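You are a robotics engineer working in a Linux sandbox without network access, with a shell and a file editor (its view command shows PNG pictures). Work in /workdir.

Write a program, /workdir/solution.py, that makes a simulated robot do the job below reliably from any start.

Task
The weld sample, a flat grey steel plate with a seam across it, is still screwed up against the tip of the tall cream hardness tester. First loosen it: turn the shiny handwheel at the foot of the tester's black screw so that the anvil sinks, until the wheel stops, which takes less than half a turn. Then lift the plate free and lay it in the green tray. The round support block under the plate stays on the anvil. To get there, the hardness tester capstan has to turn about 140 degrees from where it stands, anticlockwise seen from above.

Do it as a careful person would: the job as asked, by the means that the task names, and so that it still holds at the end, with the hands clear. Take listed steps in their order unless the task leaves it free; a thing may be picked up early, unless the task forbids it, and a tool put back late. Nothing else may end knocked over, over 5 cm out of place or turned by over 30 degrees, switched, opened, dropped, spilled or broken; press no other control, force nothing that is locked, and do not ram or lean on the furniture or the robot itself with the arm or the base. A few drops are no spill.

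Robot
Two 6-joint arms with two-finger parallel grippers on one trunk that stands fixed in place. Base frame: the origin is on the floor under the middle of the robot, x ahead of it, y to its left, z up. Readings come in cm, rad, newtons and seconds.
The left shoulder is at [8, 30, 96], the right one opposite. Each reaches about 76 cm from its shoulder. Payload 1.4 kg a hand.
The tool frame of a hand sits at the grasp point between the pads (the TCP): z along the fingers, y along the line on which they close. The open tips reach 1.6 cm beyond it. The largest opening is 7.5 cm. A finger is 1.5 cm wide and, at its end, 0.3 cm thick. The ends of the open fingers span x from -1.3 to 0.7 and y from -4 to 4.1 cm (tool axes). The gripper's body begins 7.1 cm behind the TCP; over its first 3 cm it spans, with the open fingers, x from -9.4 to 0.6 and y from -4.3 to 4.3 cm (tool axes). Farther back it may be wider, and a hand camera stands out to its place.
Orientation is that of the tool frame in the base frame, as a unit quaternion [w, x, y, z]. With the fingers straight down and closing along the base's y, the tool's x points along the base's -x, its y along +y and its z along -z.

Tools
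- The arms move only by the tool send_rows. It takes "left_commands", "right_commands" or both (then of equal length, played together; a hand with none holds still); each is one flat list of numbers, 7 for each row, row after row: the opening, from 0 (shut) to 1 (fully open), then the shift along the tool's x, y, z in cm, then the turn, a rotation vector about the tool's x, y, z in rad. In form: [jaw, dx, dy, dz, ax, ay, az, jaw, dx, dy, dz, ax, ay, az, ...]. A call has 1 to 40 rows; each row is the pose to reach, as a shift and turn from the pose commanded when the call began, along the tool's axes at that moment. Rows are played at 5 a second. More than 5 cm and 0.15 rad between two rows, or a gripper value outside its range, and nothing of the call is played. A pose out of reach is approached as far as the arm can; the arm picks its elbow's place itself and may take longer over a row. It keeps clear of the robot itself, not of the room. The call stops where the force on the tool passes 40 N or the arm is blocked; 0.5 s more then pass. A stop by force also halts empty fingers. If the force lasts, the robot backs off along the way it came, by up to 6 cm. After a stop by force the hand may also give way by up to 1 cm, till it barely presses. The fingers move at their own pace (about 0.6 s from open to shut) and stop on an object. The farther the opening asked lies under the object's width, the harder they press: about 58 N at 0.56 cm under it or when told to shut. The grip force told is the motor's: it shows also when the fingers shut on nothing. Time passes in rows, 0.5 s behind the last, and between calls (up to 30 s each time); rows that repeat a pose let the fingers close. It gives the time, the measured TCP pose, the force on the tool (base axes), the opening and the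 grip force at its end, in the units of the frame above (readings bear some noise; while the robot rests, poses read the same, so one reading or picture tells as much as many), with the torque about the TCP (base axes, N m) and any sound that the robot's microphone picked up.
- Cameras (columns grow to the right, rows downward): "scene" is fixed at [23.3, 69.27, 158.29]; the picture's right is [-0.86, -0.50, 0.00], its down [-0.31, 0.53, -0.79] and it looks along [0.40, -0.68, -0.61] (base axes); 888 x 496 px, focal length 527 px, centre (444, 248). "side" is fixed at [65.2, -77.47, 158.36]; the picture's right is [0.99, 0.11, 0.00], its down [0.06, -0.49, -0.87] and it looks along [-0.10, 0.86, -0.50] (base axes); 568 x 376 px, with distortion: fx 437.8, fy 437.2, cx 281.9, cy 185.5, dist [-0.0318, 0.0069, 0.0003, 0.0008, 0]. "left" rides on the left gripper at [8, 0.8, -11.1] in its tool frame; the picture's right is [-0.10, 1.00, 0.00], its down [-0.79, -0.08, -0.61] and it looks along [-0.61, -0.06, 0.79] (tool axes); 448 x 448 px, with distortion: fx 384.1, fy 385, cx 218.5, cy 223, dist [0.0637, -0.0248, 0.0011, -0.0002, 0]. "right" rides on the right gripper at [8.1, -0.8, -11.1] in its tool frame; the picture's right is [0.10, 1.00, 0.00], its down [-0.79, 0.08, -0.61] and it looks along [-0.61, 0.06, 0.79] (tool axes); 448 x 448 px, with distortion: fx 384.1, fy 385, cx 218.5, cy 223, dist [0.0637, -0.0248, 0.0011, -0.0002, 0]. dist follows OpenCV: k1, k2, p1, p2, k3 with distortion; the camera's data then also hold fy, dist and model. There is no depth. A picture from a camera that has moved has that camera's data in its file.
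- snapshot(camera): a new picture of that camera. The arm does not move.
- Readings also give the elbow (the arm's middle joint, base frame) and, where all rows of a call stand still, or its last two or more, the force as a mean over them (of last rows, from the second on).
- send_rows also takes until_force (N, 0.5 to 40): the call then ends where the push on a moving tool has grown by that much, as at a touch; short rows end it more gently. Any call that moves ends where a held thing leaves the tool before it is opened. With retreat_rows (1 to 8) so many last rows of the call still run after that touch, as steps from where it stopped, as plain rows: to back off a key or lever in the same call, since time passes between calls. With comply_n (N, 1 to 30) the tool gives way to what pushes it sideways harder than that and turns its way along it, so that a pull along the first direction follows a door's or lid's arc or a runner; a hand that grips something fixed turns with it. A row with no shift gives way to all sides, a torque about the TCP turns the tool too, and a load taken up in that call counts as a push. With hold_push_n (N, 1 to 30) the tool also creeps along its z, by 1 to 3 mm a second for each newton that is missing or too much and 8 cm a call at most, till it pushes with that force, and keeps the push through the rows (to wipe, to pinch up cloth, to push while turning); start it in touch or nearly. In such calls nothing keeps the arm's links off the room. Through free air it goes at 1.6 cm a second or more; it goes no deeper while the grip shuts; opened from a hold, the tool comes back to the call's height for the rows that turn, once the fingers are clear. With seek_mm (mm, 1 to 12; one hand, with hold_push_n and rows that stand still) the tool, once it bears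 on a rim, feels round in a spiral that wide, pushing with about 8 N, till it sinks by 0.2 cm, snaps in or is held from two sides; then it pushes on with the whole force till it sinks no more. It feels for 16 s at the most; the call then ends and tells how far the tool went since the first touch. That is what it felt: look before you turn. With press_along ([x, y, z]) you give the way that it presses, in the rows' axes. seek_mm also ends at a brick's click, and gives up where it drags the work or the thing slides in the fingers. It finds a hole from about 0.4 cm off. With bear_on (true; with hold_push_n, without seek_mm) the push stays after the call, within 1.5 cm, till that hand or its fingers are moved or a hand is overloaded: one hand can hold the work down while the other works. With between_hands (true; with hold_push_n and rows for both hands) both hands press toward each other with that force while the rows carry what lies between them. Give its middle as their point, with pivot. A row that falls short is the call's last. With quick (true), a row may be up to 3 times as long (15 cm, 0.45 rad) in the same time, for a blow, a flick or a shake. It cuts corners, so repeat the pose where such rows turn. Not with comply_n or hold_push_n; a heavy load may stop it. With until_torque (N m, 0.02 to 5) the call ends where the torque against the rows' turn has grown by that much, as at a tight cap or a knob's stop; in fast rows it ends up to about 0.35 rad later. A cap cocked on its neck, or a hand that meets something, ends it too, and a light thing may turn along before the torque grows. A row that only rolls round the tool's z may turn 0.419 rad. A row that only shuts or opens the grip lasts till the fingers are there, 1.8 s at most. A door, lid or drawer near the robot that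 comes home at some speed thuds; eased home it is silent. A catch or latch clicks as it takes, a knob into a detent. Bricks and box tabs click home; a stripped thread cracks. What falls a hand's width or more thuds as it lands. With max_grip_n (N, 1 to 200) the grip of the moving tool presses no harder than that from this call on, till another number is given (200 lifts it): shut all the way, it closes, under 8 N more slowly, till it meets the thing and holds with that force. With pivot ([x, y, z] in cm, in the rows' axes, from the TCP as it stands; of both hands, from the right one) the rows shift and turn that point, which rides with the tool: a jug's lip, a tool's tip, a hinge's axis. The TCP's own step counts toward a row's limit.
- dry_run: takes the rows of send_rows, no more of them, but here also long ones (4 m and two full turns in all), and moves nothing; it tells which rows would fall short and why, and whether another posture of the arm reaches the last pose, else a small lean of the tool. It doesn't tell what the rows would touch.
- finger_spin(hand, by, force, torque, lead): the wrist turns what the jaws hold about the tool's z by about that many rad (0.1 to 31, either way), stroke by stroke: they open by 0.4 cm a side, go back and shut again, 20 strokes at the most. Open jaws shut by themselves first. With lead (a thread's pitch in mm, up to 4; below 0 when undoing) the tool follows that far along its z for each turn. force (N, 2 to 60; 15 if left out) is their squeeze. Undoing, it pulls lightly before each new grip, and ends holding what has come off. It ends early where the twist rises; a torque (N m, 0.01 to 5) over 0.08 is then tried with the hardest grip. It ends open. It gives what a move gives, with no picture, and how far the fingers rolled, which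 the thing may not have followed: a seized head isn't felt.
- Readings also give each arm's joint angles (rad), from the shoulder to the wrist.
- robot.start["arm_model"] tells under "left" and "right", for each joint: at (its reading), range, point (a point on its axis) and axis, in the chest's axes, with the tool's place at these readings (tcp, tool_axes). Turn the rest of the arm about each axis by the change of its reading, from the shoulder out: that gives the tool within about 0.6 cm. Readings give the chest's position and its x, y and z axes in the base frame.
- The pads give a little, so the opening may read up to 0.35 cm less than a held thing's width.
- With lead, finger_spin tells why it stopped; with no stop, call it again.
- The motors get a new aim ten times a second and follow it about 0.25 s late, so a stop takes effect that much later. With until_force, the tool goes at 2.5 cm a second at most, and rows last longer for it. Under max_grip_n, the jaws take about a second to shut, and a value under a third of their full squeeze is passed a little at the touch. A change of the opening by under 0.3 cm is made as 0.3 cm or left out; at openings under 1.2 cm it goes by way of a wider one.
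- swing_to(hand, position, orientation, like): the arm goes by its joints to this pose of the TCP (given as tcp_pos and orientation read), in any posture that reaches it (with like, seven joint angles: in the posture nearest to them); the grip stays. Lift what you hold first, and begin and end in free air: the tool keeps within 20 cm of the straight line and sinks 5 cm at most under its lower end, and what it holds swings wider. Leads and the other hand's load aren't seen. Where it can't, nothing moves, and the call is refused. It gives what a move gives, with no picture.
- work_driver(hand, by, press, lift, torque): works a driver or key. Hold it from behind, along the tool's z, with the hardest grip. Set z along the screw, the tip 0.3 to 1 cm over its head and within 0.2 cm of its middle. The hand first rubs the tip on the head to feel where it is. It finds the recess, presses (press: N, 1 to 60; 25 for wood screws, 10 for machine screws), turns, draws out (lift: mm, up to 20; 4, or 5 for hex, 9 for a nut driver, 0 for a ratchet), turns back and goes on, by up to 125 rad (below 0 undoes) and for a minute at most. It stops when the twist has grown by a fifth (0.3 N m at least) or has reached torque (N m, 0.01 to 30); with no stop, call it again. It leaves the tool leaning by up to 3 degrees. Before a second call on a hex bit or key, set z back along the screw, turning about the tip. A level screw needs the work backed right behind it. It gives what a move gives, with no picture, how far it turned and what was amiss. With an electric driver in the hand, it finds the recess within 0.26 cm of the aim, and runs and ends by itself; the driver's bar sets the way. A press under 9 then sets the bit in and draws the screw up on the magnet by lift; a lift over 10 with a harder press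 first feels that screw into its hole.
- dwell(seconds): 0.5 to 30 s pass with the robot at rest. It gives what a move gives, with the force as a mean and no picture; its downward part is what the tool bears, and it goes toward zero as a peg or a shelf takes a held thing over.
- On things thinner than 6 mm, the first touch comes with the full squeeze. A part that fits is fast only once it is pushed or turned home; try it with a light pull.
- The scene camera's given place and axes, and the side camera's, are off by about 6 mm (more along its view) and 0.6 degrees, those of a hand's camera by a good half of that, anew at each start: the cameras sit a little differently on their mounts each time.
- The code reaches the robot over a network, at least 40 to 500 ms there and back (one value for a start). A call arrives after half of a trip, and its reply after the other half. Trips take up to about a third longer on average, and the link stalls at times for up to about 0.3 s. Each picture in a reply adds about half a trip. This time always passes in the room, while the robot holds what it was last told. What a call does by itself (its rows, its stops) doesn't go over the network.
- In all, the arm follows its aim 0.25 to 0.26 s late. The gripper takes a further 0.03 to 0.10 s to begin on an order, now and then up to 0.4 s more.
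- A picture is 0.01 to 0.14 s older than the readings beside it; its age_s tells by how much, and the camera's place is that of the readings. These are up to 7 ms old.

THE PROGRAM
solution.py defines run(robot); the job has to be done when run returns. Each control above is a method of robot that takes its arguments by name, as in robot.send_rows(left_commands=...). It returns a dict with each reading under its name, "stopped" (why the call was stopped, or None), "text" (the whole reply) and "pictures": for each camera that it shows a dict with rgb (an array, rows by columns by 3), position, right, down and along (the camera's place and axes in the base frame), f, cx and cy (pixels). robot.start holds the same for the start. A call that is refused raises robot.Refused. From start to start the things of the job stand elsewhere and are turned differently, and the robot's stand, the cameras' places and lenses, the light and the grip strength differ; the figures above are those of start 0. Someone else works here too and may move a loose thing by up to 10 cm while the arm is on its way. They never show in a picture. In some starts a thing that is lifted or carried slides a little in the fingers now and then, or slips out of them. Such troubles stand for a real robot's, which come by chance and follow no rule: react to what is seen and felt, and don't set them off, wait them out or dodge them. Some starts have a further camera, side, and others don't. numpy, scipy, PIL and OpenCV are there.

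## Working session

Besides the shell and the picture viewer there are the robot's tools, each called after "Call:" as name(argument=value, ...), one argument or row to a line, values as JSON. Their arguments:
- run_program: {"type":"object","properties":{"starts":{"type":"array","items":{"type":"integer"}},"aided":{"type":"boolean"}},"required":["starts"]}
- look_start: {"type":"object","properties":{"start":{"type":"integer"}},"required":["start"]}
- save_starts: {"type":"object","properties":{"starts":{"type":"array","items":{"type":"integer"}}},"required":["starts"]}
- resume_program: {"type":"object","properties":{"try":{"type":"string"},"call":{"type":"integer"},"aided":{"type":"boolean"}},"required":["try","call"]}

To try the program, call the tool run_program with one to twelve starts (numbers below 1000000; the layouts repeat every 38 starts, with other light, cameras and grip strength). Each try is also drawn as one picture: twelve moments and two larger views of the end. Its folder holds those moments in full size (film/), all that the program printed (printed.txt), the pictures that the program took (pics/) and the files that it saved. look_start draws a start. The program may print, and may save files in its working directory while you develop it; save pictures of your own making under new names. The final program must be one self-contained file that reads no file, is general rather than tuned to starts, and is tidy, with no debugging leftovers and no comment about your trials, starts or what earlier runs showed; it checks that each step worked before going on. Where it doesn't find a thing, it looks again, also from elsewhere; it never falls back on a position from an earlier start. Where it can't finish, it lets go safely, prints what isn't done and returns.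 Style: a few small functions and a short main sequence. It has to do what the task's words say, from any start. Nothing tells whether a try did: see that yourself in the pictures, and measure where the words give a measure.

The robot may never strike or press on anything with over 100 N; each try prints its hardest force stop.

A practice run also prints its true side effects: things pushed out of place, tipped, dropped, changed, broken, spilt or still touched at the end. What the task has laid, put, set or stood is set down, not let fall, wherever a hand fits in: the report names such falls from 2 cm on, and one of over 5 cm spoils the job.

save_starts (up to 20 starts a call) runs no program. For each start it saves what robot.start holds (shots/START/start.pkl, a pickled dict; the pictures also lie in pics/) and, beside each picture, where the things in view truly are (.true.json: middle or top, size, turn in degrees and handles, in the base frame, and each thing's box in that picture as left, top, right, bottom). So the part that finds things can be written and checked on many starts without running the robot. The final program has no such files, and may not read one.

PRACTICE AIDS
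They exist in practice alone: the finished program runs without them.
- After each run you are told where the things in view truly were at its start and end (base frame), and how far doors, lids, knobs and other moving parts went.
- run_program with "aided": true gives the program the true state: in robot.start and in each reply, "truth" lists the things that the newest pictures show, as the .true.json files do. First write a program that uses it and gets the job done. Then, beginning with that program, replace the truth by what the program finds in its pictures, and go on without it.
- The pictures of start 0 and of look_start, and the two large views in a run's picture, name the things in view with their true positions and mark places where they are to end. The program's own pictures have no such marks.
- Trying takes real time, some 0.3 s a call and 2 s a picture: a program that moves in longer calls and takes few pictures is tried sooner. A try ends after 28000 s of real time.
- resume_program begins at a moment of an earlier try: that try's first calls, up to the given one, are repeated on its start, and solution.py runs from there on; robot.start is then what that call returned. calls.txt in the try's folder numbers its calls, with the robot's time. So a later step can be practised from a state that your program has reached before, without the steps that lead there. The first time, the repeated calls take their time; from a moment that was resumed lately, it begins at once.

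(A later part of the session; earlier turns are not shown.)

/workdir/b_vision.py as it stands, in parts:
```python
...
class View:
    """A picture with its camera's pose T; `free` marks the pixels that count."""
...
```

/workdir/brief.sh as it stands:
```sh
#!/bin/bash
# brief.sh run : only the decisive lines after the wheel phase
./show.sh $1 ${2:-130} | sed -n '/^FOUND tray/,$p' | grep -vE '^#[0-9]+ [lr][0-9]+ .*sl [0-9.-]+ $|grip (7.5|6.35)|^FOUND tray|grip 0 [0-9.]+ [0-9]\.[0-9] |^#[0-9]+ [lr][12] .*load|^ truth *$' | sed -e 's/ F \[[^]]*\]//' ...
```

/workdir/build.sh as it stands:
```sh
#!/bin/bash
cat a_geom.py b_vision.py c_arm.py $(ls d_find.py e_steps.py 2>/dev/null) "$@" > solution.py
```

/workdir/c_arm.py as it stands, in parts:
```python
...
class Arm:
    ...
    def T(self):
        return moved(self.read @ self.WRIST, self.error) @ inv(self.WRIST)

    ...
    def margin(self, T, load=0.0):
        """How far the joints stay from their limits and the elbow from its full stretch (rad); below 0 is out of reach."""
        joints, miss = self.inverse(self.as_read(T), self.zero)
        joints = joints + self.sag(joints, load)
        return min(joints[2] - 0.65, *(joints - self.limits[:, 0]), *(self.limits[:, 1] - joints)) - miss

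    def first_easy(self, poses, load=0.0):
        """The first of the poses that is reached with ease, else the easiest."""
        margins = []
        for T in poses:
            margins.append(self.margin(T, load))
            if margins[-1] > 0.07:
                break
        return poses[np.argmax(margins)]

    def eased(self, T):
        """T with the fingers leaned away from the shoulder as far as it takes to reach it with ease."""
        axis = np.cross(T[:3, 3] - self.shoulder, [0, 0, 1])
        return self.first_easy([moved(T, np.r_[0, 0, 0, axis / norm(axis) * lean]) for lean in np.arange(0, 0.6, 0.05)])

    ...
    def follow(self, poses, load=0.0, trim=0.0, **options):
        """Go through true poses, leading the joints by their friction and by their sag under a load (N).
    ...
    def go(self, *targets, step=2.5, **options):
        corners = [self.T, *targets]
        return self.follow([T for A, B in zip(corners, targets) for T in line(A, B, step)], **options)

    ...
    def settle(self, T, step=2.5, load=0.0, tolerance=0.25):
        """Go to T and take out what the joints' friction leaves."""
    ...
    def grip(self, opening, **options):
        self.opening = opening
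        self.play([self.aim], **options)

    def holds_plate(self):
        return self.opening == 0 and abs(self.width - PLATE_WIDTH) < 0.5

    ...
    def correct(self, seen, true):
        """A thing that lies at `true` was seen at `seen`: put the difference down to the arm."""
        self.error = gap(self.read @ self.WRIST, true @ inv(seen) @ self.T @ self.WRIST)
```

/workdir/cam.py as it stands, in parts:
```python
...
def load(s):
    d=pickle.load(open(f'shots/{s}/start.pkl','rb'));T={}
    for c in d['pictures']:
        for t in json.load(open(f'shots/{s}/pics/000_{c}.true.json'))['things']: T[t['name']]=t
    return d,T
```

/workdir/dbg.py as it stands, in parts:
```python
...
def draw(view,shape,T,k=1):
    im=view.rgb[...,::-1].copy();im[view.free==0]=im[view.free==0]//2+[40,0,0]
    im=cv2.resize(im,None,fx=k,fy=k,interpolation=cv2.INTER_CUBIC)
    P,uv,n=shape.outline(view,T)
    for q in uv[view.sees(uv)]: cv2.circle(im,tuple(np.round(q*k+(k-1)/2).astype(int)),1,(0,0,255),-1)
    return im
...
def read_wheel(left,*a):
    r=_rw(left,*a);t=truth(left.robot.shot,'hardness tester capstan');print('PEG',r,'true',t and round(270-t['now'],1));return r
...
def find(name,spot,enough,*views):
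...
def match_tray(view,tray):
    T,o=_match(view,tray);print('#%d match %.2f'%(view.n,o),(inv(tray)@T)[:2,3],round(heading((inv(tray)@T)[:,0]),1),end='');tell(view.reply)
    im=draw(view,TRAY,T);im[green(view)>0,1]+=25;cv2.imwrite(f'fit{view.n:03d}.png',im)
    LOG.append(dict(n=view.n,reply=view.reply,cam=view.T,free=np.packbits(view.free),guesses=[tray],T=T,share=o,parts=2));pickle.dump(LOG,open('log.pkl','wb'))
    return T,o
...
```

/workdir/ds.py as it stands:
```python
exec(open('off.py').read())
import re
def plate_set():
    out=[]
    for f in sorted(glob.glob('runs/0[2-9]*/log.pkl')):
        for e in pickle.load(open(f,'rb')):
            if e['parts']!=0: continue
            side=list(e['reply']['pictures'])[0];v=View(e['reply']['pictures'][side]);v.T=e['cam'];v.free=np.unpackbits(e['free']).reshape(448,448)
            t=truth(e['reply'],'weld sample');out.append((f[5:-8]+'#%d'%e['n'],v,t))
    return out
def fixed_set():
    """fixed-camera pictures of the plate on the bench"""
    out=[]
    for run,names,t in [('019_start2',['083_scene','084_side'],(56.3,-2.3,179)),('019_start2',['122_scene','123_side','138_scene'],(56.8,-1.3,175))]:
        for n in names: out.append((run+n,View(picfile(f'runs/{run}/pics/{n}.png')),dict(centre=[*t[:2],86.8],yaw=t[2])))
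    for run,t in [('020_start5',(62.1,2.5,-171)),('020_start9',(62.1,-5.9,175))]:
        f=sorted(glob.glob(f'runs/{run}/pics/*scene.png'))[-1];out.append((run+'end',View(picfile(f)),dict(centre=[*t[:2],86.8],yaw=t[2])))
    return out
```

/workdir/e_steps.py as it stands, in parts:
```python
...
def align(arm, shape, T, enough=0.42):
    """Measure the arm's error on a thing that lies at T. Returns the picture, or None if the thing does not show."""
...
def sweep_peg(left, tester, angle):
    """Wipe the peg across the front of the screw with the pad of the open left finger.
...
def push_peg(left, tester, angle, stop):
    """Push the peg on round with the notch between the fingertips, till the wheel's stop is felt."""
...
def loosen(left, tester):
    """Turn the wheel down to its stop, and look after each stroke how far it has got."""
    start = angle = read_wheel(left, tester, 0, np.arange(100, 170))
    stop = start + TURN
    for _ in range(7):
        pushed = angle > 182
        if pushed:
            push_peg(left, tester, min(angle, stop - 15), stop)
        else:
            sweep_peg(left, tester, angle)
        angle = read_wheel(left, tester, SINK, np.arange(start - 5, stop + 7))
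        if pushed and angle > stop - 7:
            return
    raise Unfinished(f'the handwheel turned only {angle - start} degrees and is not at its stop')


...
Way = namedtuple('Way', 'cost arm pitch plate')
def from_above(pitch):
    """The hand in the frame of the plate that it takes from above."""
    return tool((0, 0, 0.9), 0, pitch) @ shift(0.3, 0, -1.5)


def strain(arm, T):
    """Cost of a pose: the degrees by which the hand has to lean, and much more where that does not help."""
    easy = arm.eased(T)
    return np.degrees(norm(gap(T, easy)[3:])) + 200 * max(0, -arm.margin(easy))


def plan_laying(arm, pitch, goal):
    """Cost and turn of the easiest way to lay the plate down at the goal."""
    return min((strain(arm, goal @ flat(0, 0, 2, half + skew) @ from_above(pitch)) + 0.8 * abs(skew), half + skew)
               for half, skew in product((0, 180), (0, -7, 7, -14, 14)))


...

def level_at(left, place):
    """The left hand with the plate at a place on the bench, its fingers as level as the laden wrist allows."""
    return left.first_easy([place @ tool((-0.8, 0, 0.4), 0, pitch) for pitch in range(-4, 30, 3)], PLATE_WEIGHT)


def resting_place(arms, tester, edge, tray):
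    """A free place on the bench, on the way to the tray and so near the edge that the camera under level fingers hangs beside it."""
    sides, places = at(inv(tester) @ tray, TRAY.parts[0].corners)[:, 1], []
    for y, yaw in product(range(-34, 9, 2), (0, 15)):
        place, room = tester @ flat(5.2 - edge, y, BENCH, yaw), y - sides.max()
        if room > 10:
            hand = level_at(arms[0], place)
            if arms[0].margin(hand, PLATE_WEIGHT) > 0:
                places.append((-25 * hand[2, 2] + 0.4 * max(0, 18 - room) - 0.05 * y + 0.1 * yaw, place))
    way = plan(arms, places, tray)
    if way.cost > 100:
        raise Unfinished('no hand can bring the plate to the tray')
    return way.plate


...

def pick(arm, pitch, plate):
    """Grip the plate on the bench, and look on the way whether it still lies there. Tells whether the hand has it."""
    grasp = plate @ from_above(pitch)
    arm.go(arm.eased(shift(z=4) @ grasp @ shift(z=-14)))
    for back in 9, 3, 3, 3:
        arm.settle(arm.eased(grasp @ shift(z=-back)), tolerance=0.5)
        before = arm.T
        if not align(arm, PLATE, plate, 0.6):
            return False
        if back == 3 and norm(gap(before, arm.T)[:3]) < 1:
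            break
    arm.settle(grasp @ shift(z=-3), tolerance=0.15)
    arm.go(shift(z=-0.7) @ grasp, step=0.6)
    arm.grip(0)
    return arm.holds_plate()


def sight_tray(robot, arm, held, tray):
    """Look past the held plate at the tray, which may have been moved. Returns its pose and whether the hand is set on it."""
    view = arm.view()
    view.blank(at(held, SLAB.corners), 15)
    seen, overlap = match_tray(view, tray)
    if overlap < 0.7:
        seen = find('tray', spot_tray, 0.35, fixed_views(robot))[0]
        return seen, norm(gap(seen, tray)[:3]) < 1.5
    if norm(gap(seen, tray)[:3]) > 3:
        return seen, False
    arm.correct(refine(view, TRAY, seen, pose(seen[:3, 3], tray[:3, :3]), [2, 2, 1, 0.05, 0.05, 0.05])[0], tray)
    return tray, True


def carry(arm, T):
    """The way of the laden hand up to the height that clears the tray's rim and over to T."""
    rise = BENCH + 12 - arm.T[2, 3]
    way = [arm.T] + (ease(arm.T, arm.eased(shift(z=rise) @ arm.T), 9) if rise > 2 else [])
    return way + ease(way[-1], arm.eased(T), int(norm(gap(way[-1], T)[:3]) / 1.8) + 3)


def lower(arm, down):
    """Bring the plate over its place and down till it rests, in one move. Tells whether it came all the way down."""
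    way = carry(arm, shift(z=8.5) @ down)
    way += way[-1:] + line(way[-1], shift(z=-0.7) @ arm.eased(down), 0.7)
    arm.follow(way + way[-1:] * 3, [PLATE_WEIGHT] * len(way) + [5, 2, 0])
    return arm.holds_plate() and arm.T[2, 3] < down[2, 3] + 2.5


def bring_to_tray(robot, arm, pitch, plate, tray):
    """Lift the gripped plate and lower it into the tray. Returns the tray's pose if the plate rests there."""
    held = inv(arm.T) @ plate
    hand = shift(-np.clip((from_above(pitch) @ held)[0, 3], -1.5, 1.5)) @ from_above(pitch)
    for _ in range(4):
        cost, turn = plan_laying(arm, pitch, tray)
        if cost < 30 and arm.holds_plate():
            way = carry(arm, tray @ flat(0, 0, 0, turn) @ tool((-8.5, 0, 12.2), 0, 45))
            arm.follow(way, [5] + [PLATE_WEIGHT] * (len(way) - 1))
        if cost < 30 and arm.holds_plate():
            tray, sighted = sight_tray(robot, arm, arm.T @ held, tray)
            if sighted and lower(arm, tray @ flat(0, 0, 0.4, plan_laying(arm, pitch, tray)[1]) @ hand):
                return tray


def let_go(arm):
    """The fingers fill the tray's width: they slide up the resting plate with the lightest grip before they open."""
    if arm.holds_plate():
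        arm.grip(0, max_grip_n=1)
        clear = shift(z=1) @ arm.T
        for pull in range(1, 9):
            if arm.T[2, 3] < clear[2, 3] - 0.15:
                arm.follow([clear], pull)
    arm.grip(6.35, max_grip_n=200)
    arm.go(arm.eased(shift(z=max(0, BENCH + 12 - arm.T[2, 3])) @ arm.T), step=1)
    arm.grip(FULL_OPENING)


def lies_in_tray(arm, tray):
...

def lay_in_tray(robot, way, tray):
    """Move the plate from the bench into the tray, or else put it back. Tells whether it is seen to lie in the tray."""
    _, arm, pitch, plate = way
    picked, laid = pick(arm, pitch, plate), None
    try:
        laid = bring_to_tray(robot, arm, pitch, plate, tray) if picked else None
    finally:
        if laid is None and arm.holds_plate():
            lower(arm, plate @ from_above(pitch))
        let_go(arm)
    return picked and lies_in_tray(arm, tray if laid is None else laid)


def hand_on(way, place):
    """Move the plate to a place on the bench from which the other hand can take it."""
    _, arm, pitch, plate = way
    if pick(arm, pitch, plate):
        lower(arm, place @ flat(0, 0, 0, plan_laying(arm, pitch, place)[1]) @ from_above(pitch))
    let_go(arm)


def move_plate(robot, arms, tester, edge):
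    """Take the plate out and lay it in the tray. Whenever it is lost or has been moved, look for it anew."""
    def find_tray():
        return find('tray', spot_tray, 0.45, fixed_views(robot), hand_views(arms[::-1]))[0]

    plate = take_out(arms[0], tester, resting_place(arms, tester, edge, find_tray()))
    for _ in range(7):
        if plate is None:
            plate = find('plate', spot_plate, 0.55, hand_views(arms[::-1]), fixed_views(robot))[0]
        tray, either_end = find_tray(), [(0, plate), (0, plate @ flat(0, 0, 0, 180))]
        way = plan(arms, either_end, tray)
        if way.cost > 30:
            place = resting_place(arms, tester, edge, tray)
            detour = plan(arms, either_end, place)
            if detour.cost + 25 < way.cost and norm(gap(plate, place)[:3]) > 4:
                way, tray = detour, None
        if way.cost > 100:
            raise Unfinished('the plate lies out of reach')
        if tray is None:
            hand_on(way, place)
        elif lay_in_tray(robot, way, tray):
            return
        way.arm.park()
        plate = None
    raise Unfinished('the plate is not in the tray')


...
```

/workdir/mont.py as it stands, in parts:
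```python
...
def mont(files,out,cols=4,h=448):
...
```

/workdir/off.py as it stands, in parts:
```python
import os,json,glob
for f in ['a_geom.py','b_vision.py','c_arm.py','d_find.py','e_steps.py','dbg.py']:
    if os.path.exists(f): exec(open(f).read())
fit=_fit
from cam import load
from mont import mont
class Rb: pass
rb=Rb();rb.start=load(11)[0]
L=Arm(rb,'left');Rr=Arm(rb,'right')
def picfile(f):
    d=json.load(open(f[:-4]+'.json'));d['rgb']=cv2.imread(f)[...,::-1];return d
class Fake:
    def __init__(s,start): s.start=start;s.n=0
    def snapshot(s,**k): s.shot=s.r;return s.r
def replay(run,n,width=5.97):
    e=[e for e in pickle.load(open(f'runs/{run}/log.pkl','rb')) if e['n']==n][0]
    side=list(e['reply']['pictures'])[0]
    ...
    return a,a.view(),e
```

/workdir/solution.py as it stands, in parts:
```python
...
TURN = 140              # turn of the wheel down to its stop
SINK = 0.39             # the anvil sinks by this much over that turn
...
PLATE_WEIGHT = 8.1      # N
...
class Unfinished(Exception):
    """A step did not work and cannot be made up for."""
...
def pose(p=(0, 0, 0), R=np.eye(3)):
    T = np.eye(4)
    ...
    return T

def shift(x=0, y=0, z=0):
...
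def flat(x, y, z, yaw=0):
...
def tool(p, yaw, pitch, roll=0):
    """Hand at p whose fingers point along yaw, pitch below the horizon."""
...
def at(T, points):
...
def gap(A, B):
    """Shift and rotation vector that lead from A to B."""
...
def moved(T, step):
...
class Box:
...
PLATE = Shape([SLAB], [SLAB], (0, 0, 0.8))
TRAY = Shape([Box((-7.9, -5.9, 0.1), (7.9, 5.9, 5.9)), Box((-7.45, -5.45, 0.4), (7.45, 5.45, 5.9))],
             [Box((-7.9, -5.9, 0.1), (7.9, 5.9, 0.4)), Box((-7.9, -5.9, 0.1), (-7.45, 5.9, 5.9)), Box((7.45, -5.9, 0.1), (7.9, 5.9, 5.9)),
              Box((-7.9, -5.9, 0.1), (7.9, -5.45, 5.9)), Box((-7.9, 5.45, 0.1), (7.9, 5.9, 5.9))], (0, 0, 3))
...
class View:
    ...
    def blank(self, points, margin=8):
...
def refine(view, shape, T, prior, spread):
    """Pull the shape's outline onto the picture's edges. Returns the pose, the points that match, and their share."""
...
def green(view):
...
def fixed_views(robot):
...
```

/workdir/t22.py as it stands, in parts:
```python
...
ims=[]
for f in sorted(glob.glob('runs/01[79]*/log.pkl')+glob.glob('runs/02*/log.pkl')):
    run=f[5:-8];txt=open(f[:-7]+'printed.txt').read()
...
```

View /workdir/m.png

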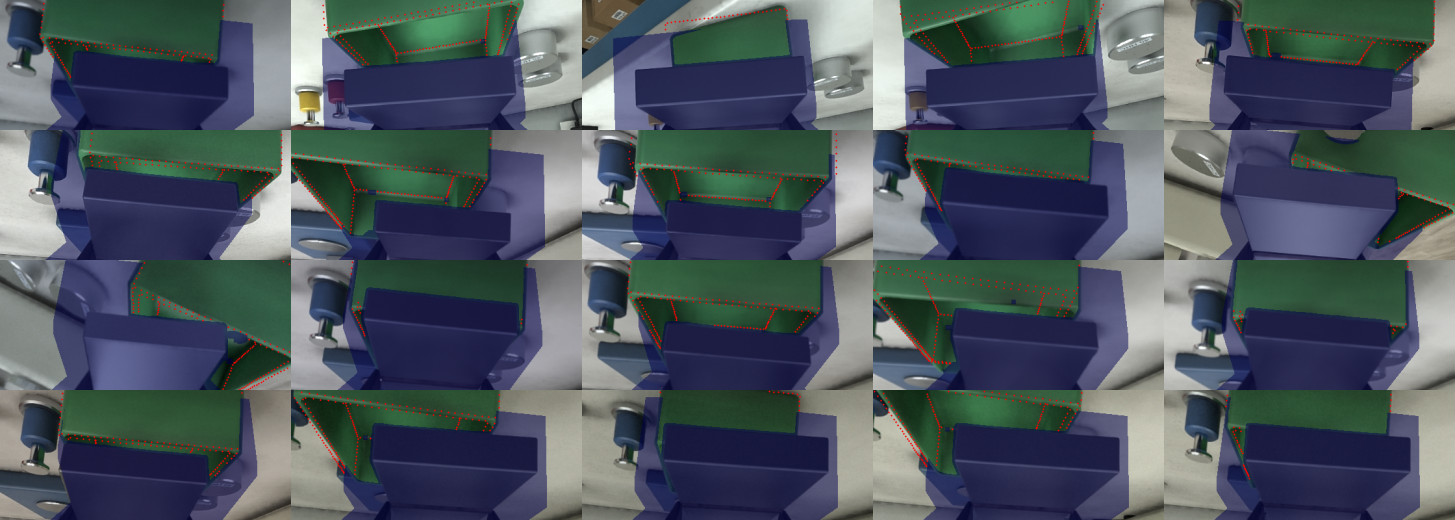

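```bash
cd /workdir && python3 - <<'EOF'
s=open('c_arm.py').read()
s=s.replace('''    def first_easy(self, poses, load=0.0):''','''    def first_easy(self, poses, load=0.0, enough=0.07):''').replace("if margins[-1] > 0.07:","if margins[-1] > enough:")
open('c_arm.py','w').write(s)

s=open('e_steps.py').read()
s=s.replace('''    stop = start + TURN
    for _ in range(7):
        pushed = angle > 182
        if pushed:
            push_peg(left, tester, min(angle, stop - 15), stop)
        else:
            sweep_peg(left, tester, angle)
        angle = read_wheel(left, tester, SINK, np.arange(start - 5, stop + 7))
        if pushed and angle > stop - 7:
            return
''','''    stop, pushes = start + TURN, 0
    for _ in range(7):
        if angle > 182:
            push_peg(left, tester, min(angle, stop - 15), stop)
            pushes += 1
        else:
            sweep_peg(left, tester, angle)
        angle = read_wheel(left, tester, SINK, np.arange(start - 5, stop + 7))
        if pushes and stop - angle <= 2 + 2 * pushes:
            return
''')
a=s.index('def plan_laying'); b=s.index('def level_at')
s=s[:a]+'''def plan_laying(arm, hand, goal):
    """Cost and turn of the easiest way to lay the plate down at the goal."""
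    return min((strain(arm, goal @ flat(0, 0, 2, half + skew) @ hand) + 0.8 * abs(skew), half + skew)
               for half, skew in product((0, 180), (0, -7, 7, -14, 14)))


def picking_cost(arm, pitch, plate):
    """Cost of reaching the plate's middle, or else its near end."""
    return min(cost + 100 * max(0, 0.15 - arm.margin(plate @ shift(-back, 0, 2) @ from_above(pitch))) for cost, back in ((0, 0), (30, 3)))


def plan(arms, places, goal):
    """The easiest way to the goal from any of these places of the plate, each with its own cost."""
    ways = [Way(np.inf, None, None, None)]
    for arm, pitch in product(arms, (60, 55, 50, 45)):
        laying = plan_laying(arm, from_above(pitch), goal)[0] + 0.3 * (60 - pitch)
        if laying < 60:
            ways += [Way(cost + picking_cost(arm, pitch, plate) + laying, arm, pitch, plate) for cost, plate in places]
    return min(ways, key=lambda way: way.cost)


'''+s[b:]
a=s.index('def pick(arm'); b=s.index('def carry')
s=s[:a]+'''def pick(arm, pitch, plate):
    """Grip the plate on the bench, looking on the way whether it still lies there. Returns the hand in its frame, or None."""
    grasps = [plate @ from_above(p) for p in range(pitch, 44, -5)] + [plate @ shift(-back) @ from_above(45) for back in (1, 2)]
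    grasp = grasps[0]
    arm.go(arm.eased(shift(z=4) @ grasp @ shift(z=-14)))
    for back in 9, 3, 3, 3:
        arm.settle(arm.eased(grasp @ shift(z=-back)), tolerance=0.5)
        if not align(arm, PLATE, plate, 0.62):
            return None
        grasp = arm.first_easy(grasps, enough=-0.05)
        if norm(gap(arm.T, grasp @ shift(z=-3))[:3]) < 1:
            break
    arm.settle(grasp @ shift(z=-3), tolerance=0.15)
    arm.go(grasp, shift(z=-1.6) @ grasp, step=0.6)
    arm.grip(0)
    if arm.holds_plate():
        return shift(np.clip(at(inv(plate), arm.T[:3, 3])[0] - at(inv(plate), grasp[:3, 3])[0], -1.5, 1.5)) @ inv(plate) @ grasp


def sight_tray(robot, arm, hand, tray):
    """Look past the held plate at the tray, which may have been moved. Returns its pose and whether the hand is set on it."""
    view = arm.view()
    shown = cv2.erode(green(view), np.ones((7, 7), np.uint8))
    view.blank(at(arm.T @ inv(hand), Box((-6.5, -3.2, -1), (6, 3.2, 2)).corners), 10)
    view.free |= shown
    seen, overlap = match_tray(view, tray)
    if overlap < 0.7:
        seen = find('tray', spot_tray, 0.35, fixed_views(robot))[0]
        return seen, norm(gap(seen, tray)[:3]) < 1.5
    if norm(gap(seen, tray)[:3]) > 3:
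        return seen, False
    arm.correct(refine(view, TRAY, seen, pose(seen[:3, 3], tray[:3, :3]), [2, 2, 1, 0.05, 0.05, 0.05])[0], tray)
    return tray, True


'''+s[b:]
a=s.index('def bring_to_tray'); b=s.index('def let_go')
s=s[:a]+'''def bring_to_tray(robot, arm, hand, tray):
    """Lift the gripped plate and lower it into the tray. Returns the tray's pose if the plate rests there."""
    for _ in range(5):
        cost, turn = plan_laying(arm, hand, tray)
        if cost < 60 and arm.holds_plate():
            way = carry(arm, tray @ flat(0, 0, 0, turn) @ tool((-8.5, 0, 12.2), 0, 45))
            arm.follow(way, [5] + [PLATE_WEIGHT] * (len(way) - 1))
        if cost < 60 and arm.holds_plate():
            tray, sighted = sight_tray(robot, arm, hand, tray)
            if sighted and lower(arm, tray @ flat(0, 0, 0.4, plan_laying(arm, hand, tray)[1]) @ hand):
                return tray


'''+s[b:]
a=s.index('def lay_in_tray'); b=s.index('def move_plate')
s=s[:a]+'''def lay_in_tray(robot, way, tray):
    """Move the plate from the bench into the tray, or else put it back. Tells whether it is seen to lie in the tray."""
    _, arm, pitch, plate = way
    hand, laid = pick(arm, pitch, plate), None
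    try:
        laid = None if hand is None else bring_to_tray(robot, arm, hand, tray)
    finally:
        if laid is None and arm.holds_plate():
            lower(arm, plate @ hand)
        let_go(arm)
    return hand is not None and lies_in_tray(arm, tray if laid is None else laid)


def hand_on(way, place):
    """Move the plate to a place on the bench from which the other hand can take it."""
    _, arm, pitch, plate = way
    hand = pick(arm, pitch, plate)
    if hand is not None:
        lower(arm, place @ flat(0, 0, 0, plan_laying(arm, hand, place)[1]) @ hand)
    let_go(arm)


'''+s[b:]
s=s.replace("spot_plate, 0.55,","spot_plate, 0.6,").replace("""        if way.cost > 100:
            raise Unfinished('the plate lies out""","""        if way.cost > 200:
            raise Unfinished('the plate lies out""")
open('e_steps.py','w').write(s)
s=open('dbg.py').read()
open('dbg.py','w').write(s)
EOF
./build.sh dbg.py && python3 -c "
import ast;ast.parse(open('solution.py').read())"; for r in 2 6 10; do echo "== $r"; ./brief.sh 020_start$r | grep -vE 'spot|fit 0.[6-9]'; done
```

```text
== 2
PLAN -1 right 60 [49.9 -11 ] 0
#36 fit 0.52 [-0.5 -0.1 -0.1] [-0.1 0.4 0.2]
#43 grip 0 5.98 57.7 
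 truth plate [52.8, -9.0, 87.4] 180.0 7
PLAN 0 right 60 [50.4 -11.2] 0
#57 fit 0.59 [1.1 -0.2 -0.4] [1.5 -1.8 2.2]
FOUND plate [47.2 35.3] -91 truth plate [52.8, -9.0, 86.8] 180.0 0
PLAN 1158 right 45 [47.2 35.3] 89
PLAN -1 right 60 [49.9 -9 ] 0
PLAN 3 left 50 [47.2 35.3] 89
#79 fit 0.41 [-0.2 -1.1 0.5] [-0.3 -0.1 0.4]
FOUND plate [53.1 -10.2] -1 truth plate [52.8, -9.0, 86.8] 180.0 0
PLAN 0 right 60 [53.1 -10.2] -1
#109 grip 0 5.98 58.2 
#110 r28 [53.7 -9.7 97.6] [5 53 6] e [6.4 27.6 -0.6] lag 0.0 w 0.0 sl 0.88 STOP 7 (right): LOST;
 truth plate [52.7, -9.2, 86.8] -179.0 0
#116 match 0.96 [1.8 -0.3] -0.9 truth plate [52.7, -9.2, 86.8] -179.0 0
FOUND plate [52.9 -10.4] 0 truth plate [52.7, -9.2, 86.8] -179.0 0
PLAN 0 right 60 [52.9 -10.4] 0
#141 grip 0 5.98 58.0 
#142 r28 [47.2 -37.4 98.3] [-0 45 0] e [-0.1 -0.2 0.1] lag 5.4 w 5.95 sl 1.65 load 8.8
#143 match 0.93 [1.8 -0 ] 0.0 truth plate [48.2, -36.9, 95.9] 180.0 9
sight True [-1.9 -0.2 -0.3] [0.3 -0.2 0 ]
#144 r27 [55.2 -37.2 89.3] [-0 58 0] e [0.4 0.1 1.6] lag 2.5 w 5.95 sl 1.04 load -2.1
 truth plate [57.8, -36.4, 87.2] -180.0 1
#147 r2 [55.5 -37.4 91 ] [-1 57 -0] e [0.3 -0.1 0.7] lag 0.0 w 4.0 sl 1.00 STOP 2 (right): the held thing left the too
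 truth plate [57.5, -36.4, 87.2] -179.0 0
#153 match 0.87 [-0 -0.3] -0.9 truth plate [57.5, -36.4, 87.2] -179.0 0
 truth plate [57.5, -36.4, 87.2] -179.0 0
 
== 6
PLAN -1 right 60 [50.9 -8.2] 0
#64 grip 0 5.98 55.7 
#65 l40 [50.4 -8.4 87 ] [0 -4 -0] e [0.3 -0.2 0.6] lag 0.9 w 5.98 sl 1.36 load 0.4
 truth plate [52.5, -9.5, 87.4] -180.0 6
PLAN 0 right 60 [52.1 -8.4] 0
#83 grip 0 5.98 56.3 
#84 r27 [48.2 -34.8 98.1] [-1 45 -0] e [0.2 -0.1 -0.1] lag 6.2 w 5.98 sl 1.69 load 8.5
#85 match 0.95 [0.4 0 ] 4.5 truth plate [50.0, -35.0, 97.6] 179.0 15
sight True [-0.5 0.3 -0.2] [0.8 0.2 -0.7]
#86 r26 [55 -34.6 87.8] [-1 60 -1] e [-0 0.2 0 ] lag 0.9 w 5.98 sl 1.26 load -0.2
 truth plate [57.4, -35.3, 87.2] -180.0 0
 truth plate [57.4, -35.3, 87.2] -179.0 0
#102 match 0.88 [-0.4 -0.3] -0.9 truth plate [57.4, -35.3, 87.2] -179.0 0
 truth plate [57.4, -35.3, 87.2] -179.0 0
 
== 10
PLAN 6 right 55 [51.9 6.8] 15
#43 grip 0 5.97 58.5 
 truth plate [51.2, 6.3, 87.2] -164.0 4
PLAN 2 right 55 [52.1 6.7] 15
#65 grip 0 5.97 59.0 
#66 r29 [53 7.5 103.4] [21 40 9] e [-0.9 30.8 5.2] lag 0.0 w 0.0 sl 0.54 STOP 9 (right): LOST
 truth plate [51.4, 6.3, 86.8] -158.0 0
#72 match 0.97 [1.5 0 ] -3.0 truth plate [51.4, 6.3, 86.8] -158.0 0
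FOUND plate [50.3 8.8] 21 truth plate [51.4, 6.3, 86.8] -158.0 0
PLAN 2 right 55 [50.3 8.8] 21
#102 grip 0 6.01 58.7 
#103 r30 [53.9 -23.5 98.6] [77 42 -16] e [-0 -0.2 0.4] lag 3.7 w 5.97 sl 0.64 load 7.8
#104 match 0.93 [0.9 2.7] -0.9 truth plate [56.1, -25.1, 97.7] -91.0 19
sight True [2.7 -1 -0.1] [1.1 -1 1.1]
#105 r27 [54.1 -15.4 88.6] [88 55 -1] e [-0.1 0.3 1 ] lag 1.9 w 5.97 sl 0.89 load -2.8
 truth plate [53.0, -16.5, 87.2] -94.0 1
#112 r1 [54.4 -15 90.9] [85 53 -3] e [0.3 0.4 1.4] lag 0.0 w 4.91 sl 0.85 STOP 1 (right): LOST;
 truth plate [52.7, -16.7, 87.2] -95.0 0
#118 match 0.90 [0.3 -1.5] -0.9 truth plate [52.7, -16.7, 87.2] -95.0 0
 truth plate [52.7, -16.7, 87.2] -95.0 0
 
```

```bash
cd /workdir && cat > t23.py <<'EOF'
exec(open('ds.py').read())
ims=[];out=[]
for f in sorted(glob.glob('runs/01[2-9]*/log.pkl')+glob.glob('runs/02*/log.pkl')):
    run=f[5:-8]
    for e in pickle.load(open(f,'rb')):
        if e['parts']!=1: continue
        side=list(e['reply']['pictures'])[0];v=View(e['reply']['pictures'][side]);v.T=e['cam'];v.free=np.unpackbits(e['free']).reshape(448,448)
        out.append((round(e['share'],2),run,e['n']))
        if e['share']<0.75: ims.append(draw(v,PLATE,e['T'])[:330]);cv2.putText(ims[-1],'%s %d %.2f'%(run,e['n'],e['share']),(5,320),0,.7,(0,255,255),2)
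print([o[0] for o in sorted(out)])
mont(ims[:15],'m.png',5,220)
EOF
python3 t23.py
```

```text
[np.float64(0.32), np.float64(0.33), np.float64(0.38), np.float64(0.41), np.float64(0.47), np.float64(0.57), np.float64(0.59), np.float64(0.63), np.float64(0.64), np.float64(0.73), np.float64(0.74), np.float64(0.77), np.float64(0.77), np.float64(0.79), np.float64(0.79), np.float64(0.8), np.float64(0.81), np.float64(0.81), np.float64(0.81), np.float64(0.81), np.float64(0.82), np.float64(0.82), np.float64(0.82), np.float64(0.82), np.float64(0.82), np.float64(0.82), np.float64(0.83), np.float64(0.83), np.float64(0.83), np.float64(0.83), np.float64(0.83), np.float64(0.83), np.float64(0.83), np.float64(0.83), np.float64(0.83), np.float64(0.84), np.float64(0.84), np.float64(0.84), np.float64(0.84), np.float64(0.84), np.float64(0.84), np.float64(0.84), np.float64(0.84), np.float64(0.85), np.float64(0.85), np.float64(0.85), np.float64(0.85), np.float64(0.85), np.float64(0.85), np.float64(0.85), np.float64(0.86), np.float64(0.86), np.float64(0.86), np.float64(0.87), np.float64(0.87), np.float64(0.87), np.float64(0.87), np.float64(0.88), np.float64(0.88), np.float64(0.88), np.float64(0.9), np.float64(0.9), np.float64(0.9), np.float64(0.91), np.float64(0.91), np.float64(0.93), np.float64(0.93), np.float64(0.95), np.float64(0.97), np.float64(0.98), np.float64(0.98), np.float64(0.98), np.float64(0.99), np.float64(0.99), np.float64(1.0), np.float64(1.0)]
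```

View /workdir/m.png

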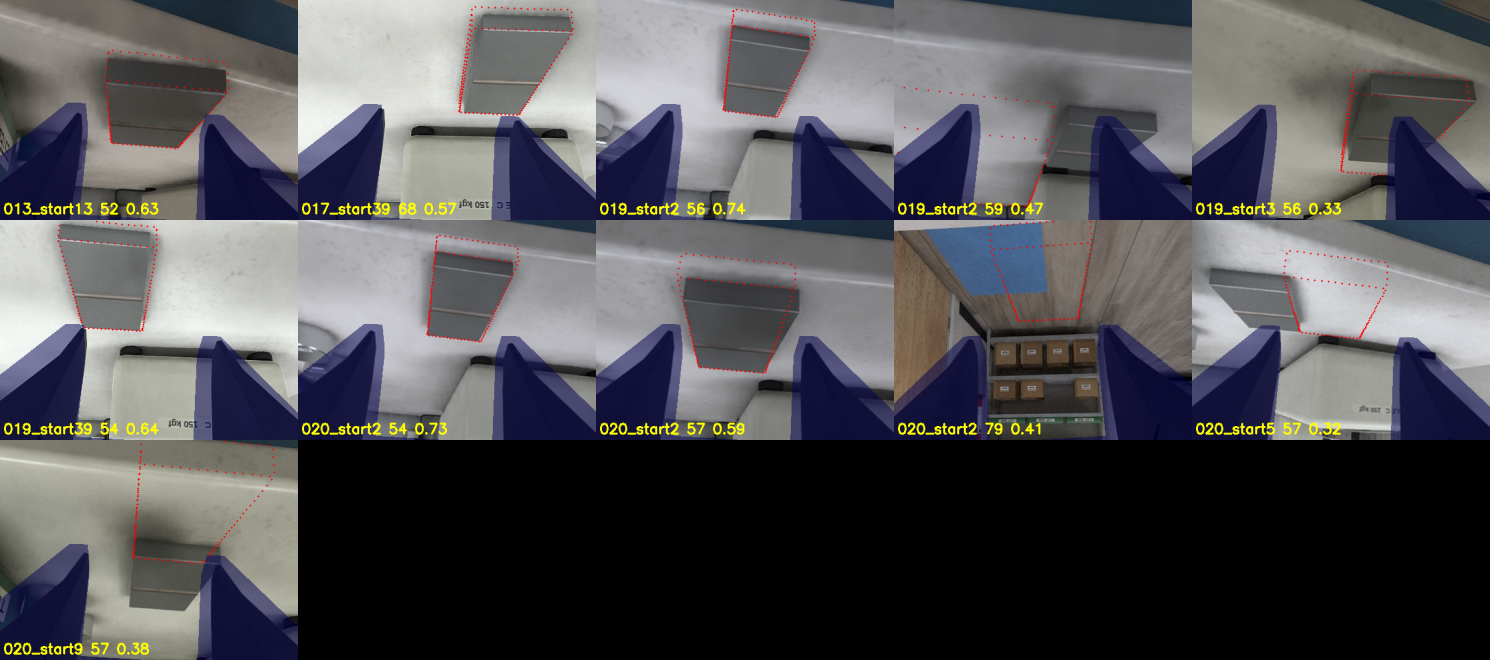

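```bash
cd /workdir && cat > t23.py <<'EOF'
exec(open('ds.py').read())
import time
ims=[];out=[];t0=time.time()
for f in sorted(glob.glob('runs/01[2-9]*/log.pkl')+glob.glob('runs/02*/log.pkl')):
    run=f[5:-8]
    for e in pickle.load(open(f,'rb')):
        if e['parts']!=1: continue
        side=list(e['reply']['pictures'])[0];v=View(e['reply']['pictures'][side]);v.T=e['cam'];v.free=np.unpackbits(e['free']).reshape(448,448)
        G=e['guesses'][0]
        T,s=fit(v,PLATE,[G@shift(x,y) for x,y in [(0,0),(2.5,0),(-2.5,0),(1,2.5),(1,-2.5)]])
        d=gap(e['T'],T)
        if e['share']<0.75 or s<0.75 or norm(d[:3])>0.4: print(run,e['n'],'%.2f > %.2f'%(e['share'],s),d[:3],np.degrees(d[3:]),gap(G,T)[:3])
        out.append(s)
print(len(out),(time.time()-t0)/len(out))
EOF
python3 t23.py
```

```text
013_start13 52 0.63 > 0.79 [ 0.1  0.  -0. ] [-0.1  0.3  0.2] [0.5 0.8 0.1]
017_start39 68 0.57 > 0.55 [ 0.1  0.  -0.1] [-0.1 -0.2 -0.1] [-1.2  4.8  0.6]
019_start2 56 0.74 > 0.88 [ 1.  -0.  -0.2] [0.2 4.9 0.1] [ 2.2  1.9 -0.9]
019_start2 59 0.47 > 0.37 [ 4.4  7.1 -3.1] [1.8 2.2 4. ] [3.2 4.3 1.5]
019_start3 56 0.33 > 0.57 [ 0.9  1.3 -1.3] [-1.9  3.2 -2.1] [1.4 5.3 0. ]
019_start39 54 0.64 > 0.86 [ 1.1 -0.3 -0.8] [ 0.6 -1.8  0.7] [ 0.6 -3.1 -0.3]
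019_start39 56 0.88 > 0.68 [ 3.7 -1.3 -4.7] [-2.1  8.  -2.2] [ 4.6 -1.8 -5.7]
020_start11 54 0.83 > 0.74 [-0.2 -0.1  0.1] [-2.5 -0.1  0.1] [ 0.8  1.1 -0.4]
020_start2 54 0.73 > 0.86 [ 0.9 -0.  -0.1] [0.1 4.3 0. ] [ 2.1  2.1 -0.8]
020_start2 57 0.59 > 0.68 [ 2.4  0.6 -0.7] [-2.4  2.6 -4. ] [ 3.5  0.5 -1.1]
020_start2 79 0.41 > 0.62 [ 3.2  2.8 -4.5] [-2.5 -0.5 -0.6] [ 3.   1.8 -3.9]
020_start5 57 0.32 > 0.55 [ 5.  -4.7 -0.8] [-3.1  1.8 -2.5] [ 4.  -5.4  0.6]
020_start9 57 0.38 > 0.50 [ 0.6 -0.   2. ] [ 0.  -7.7 -0.2] [-0.4  1.8  0.4]
76 0.37298666489751714
```

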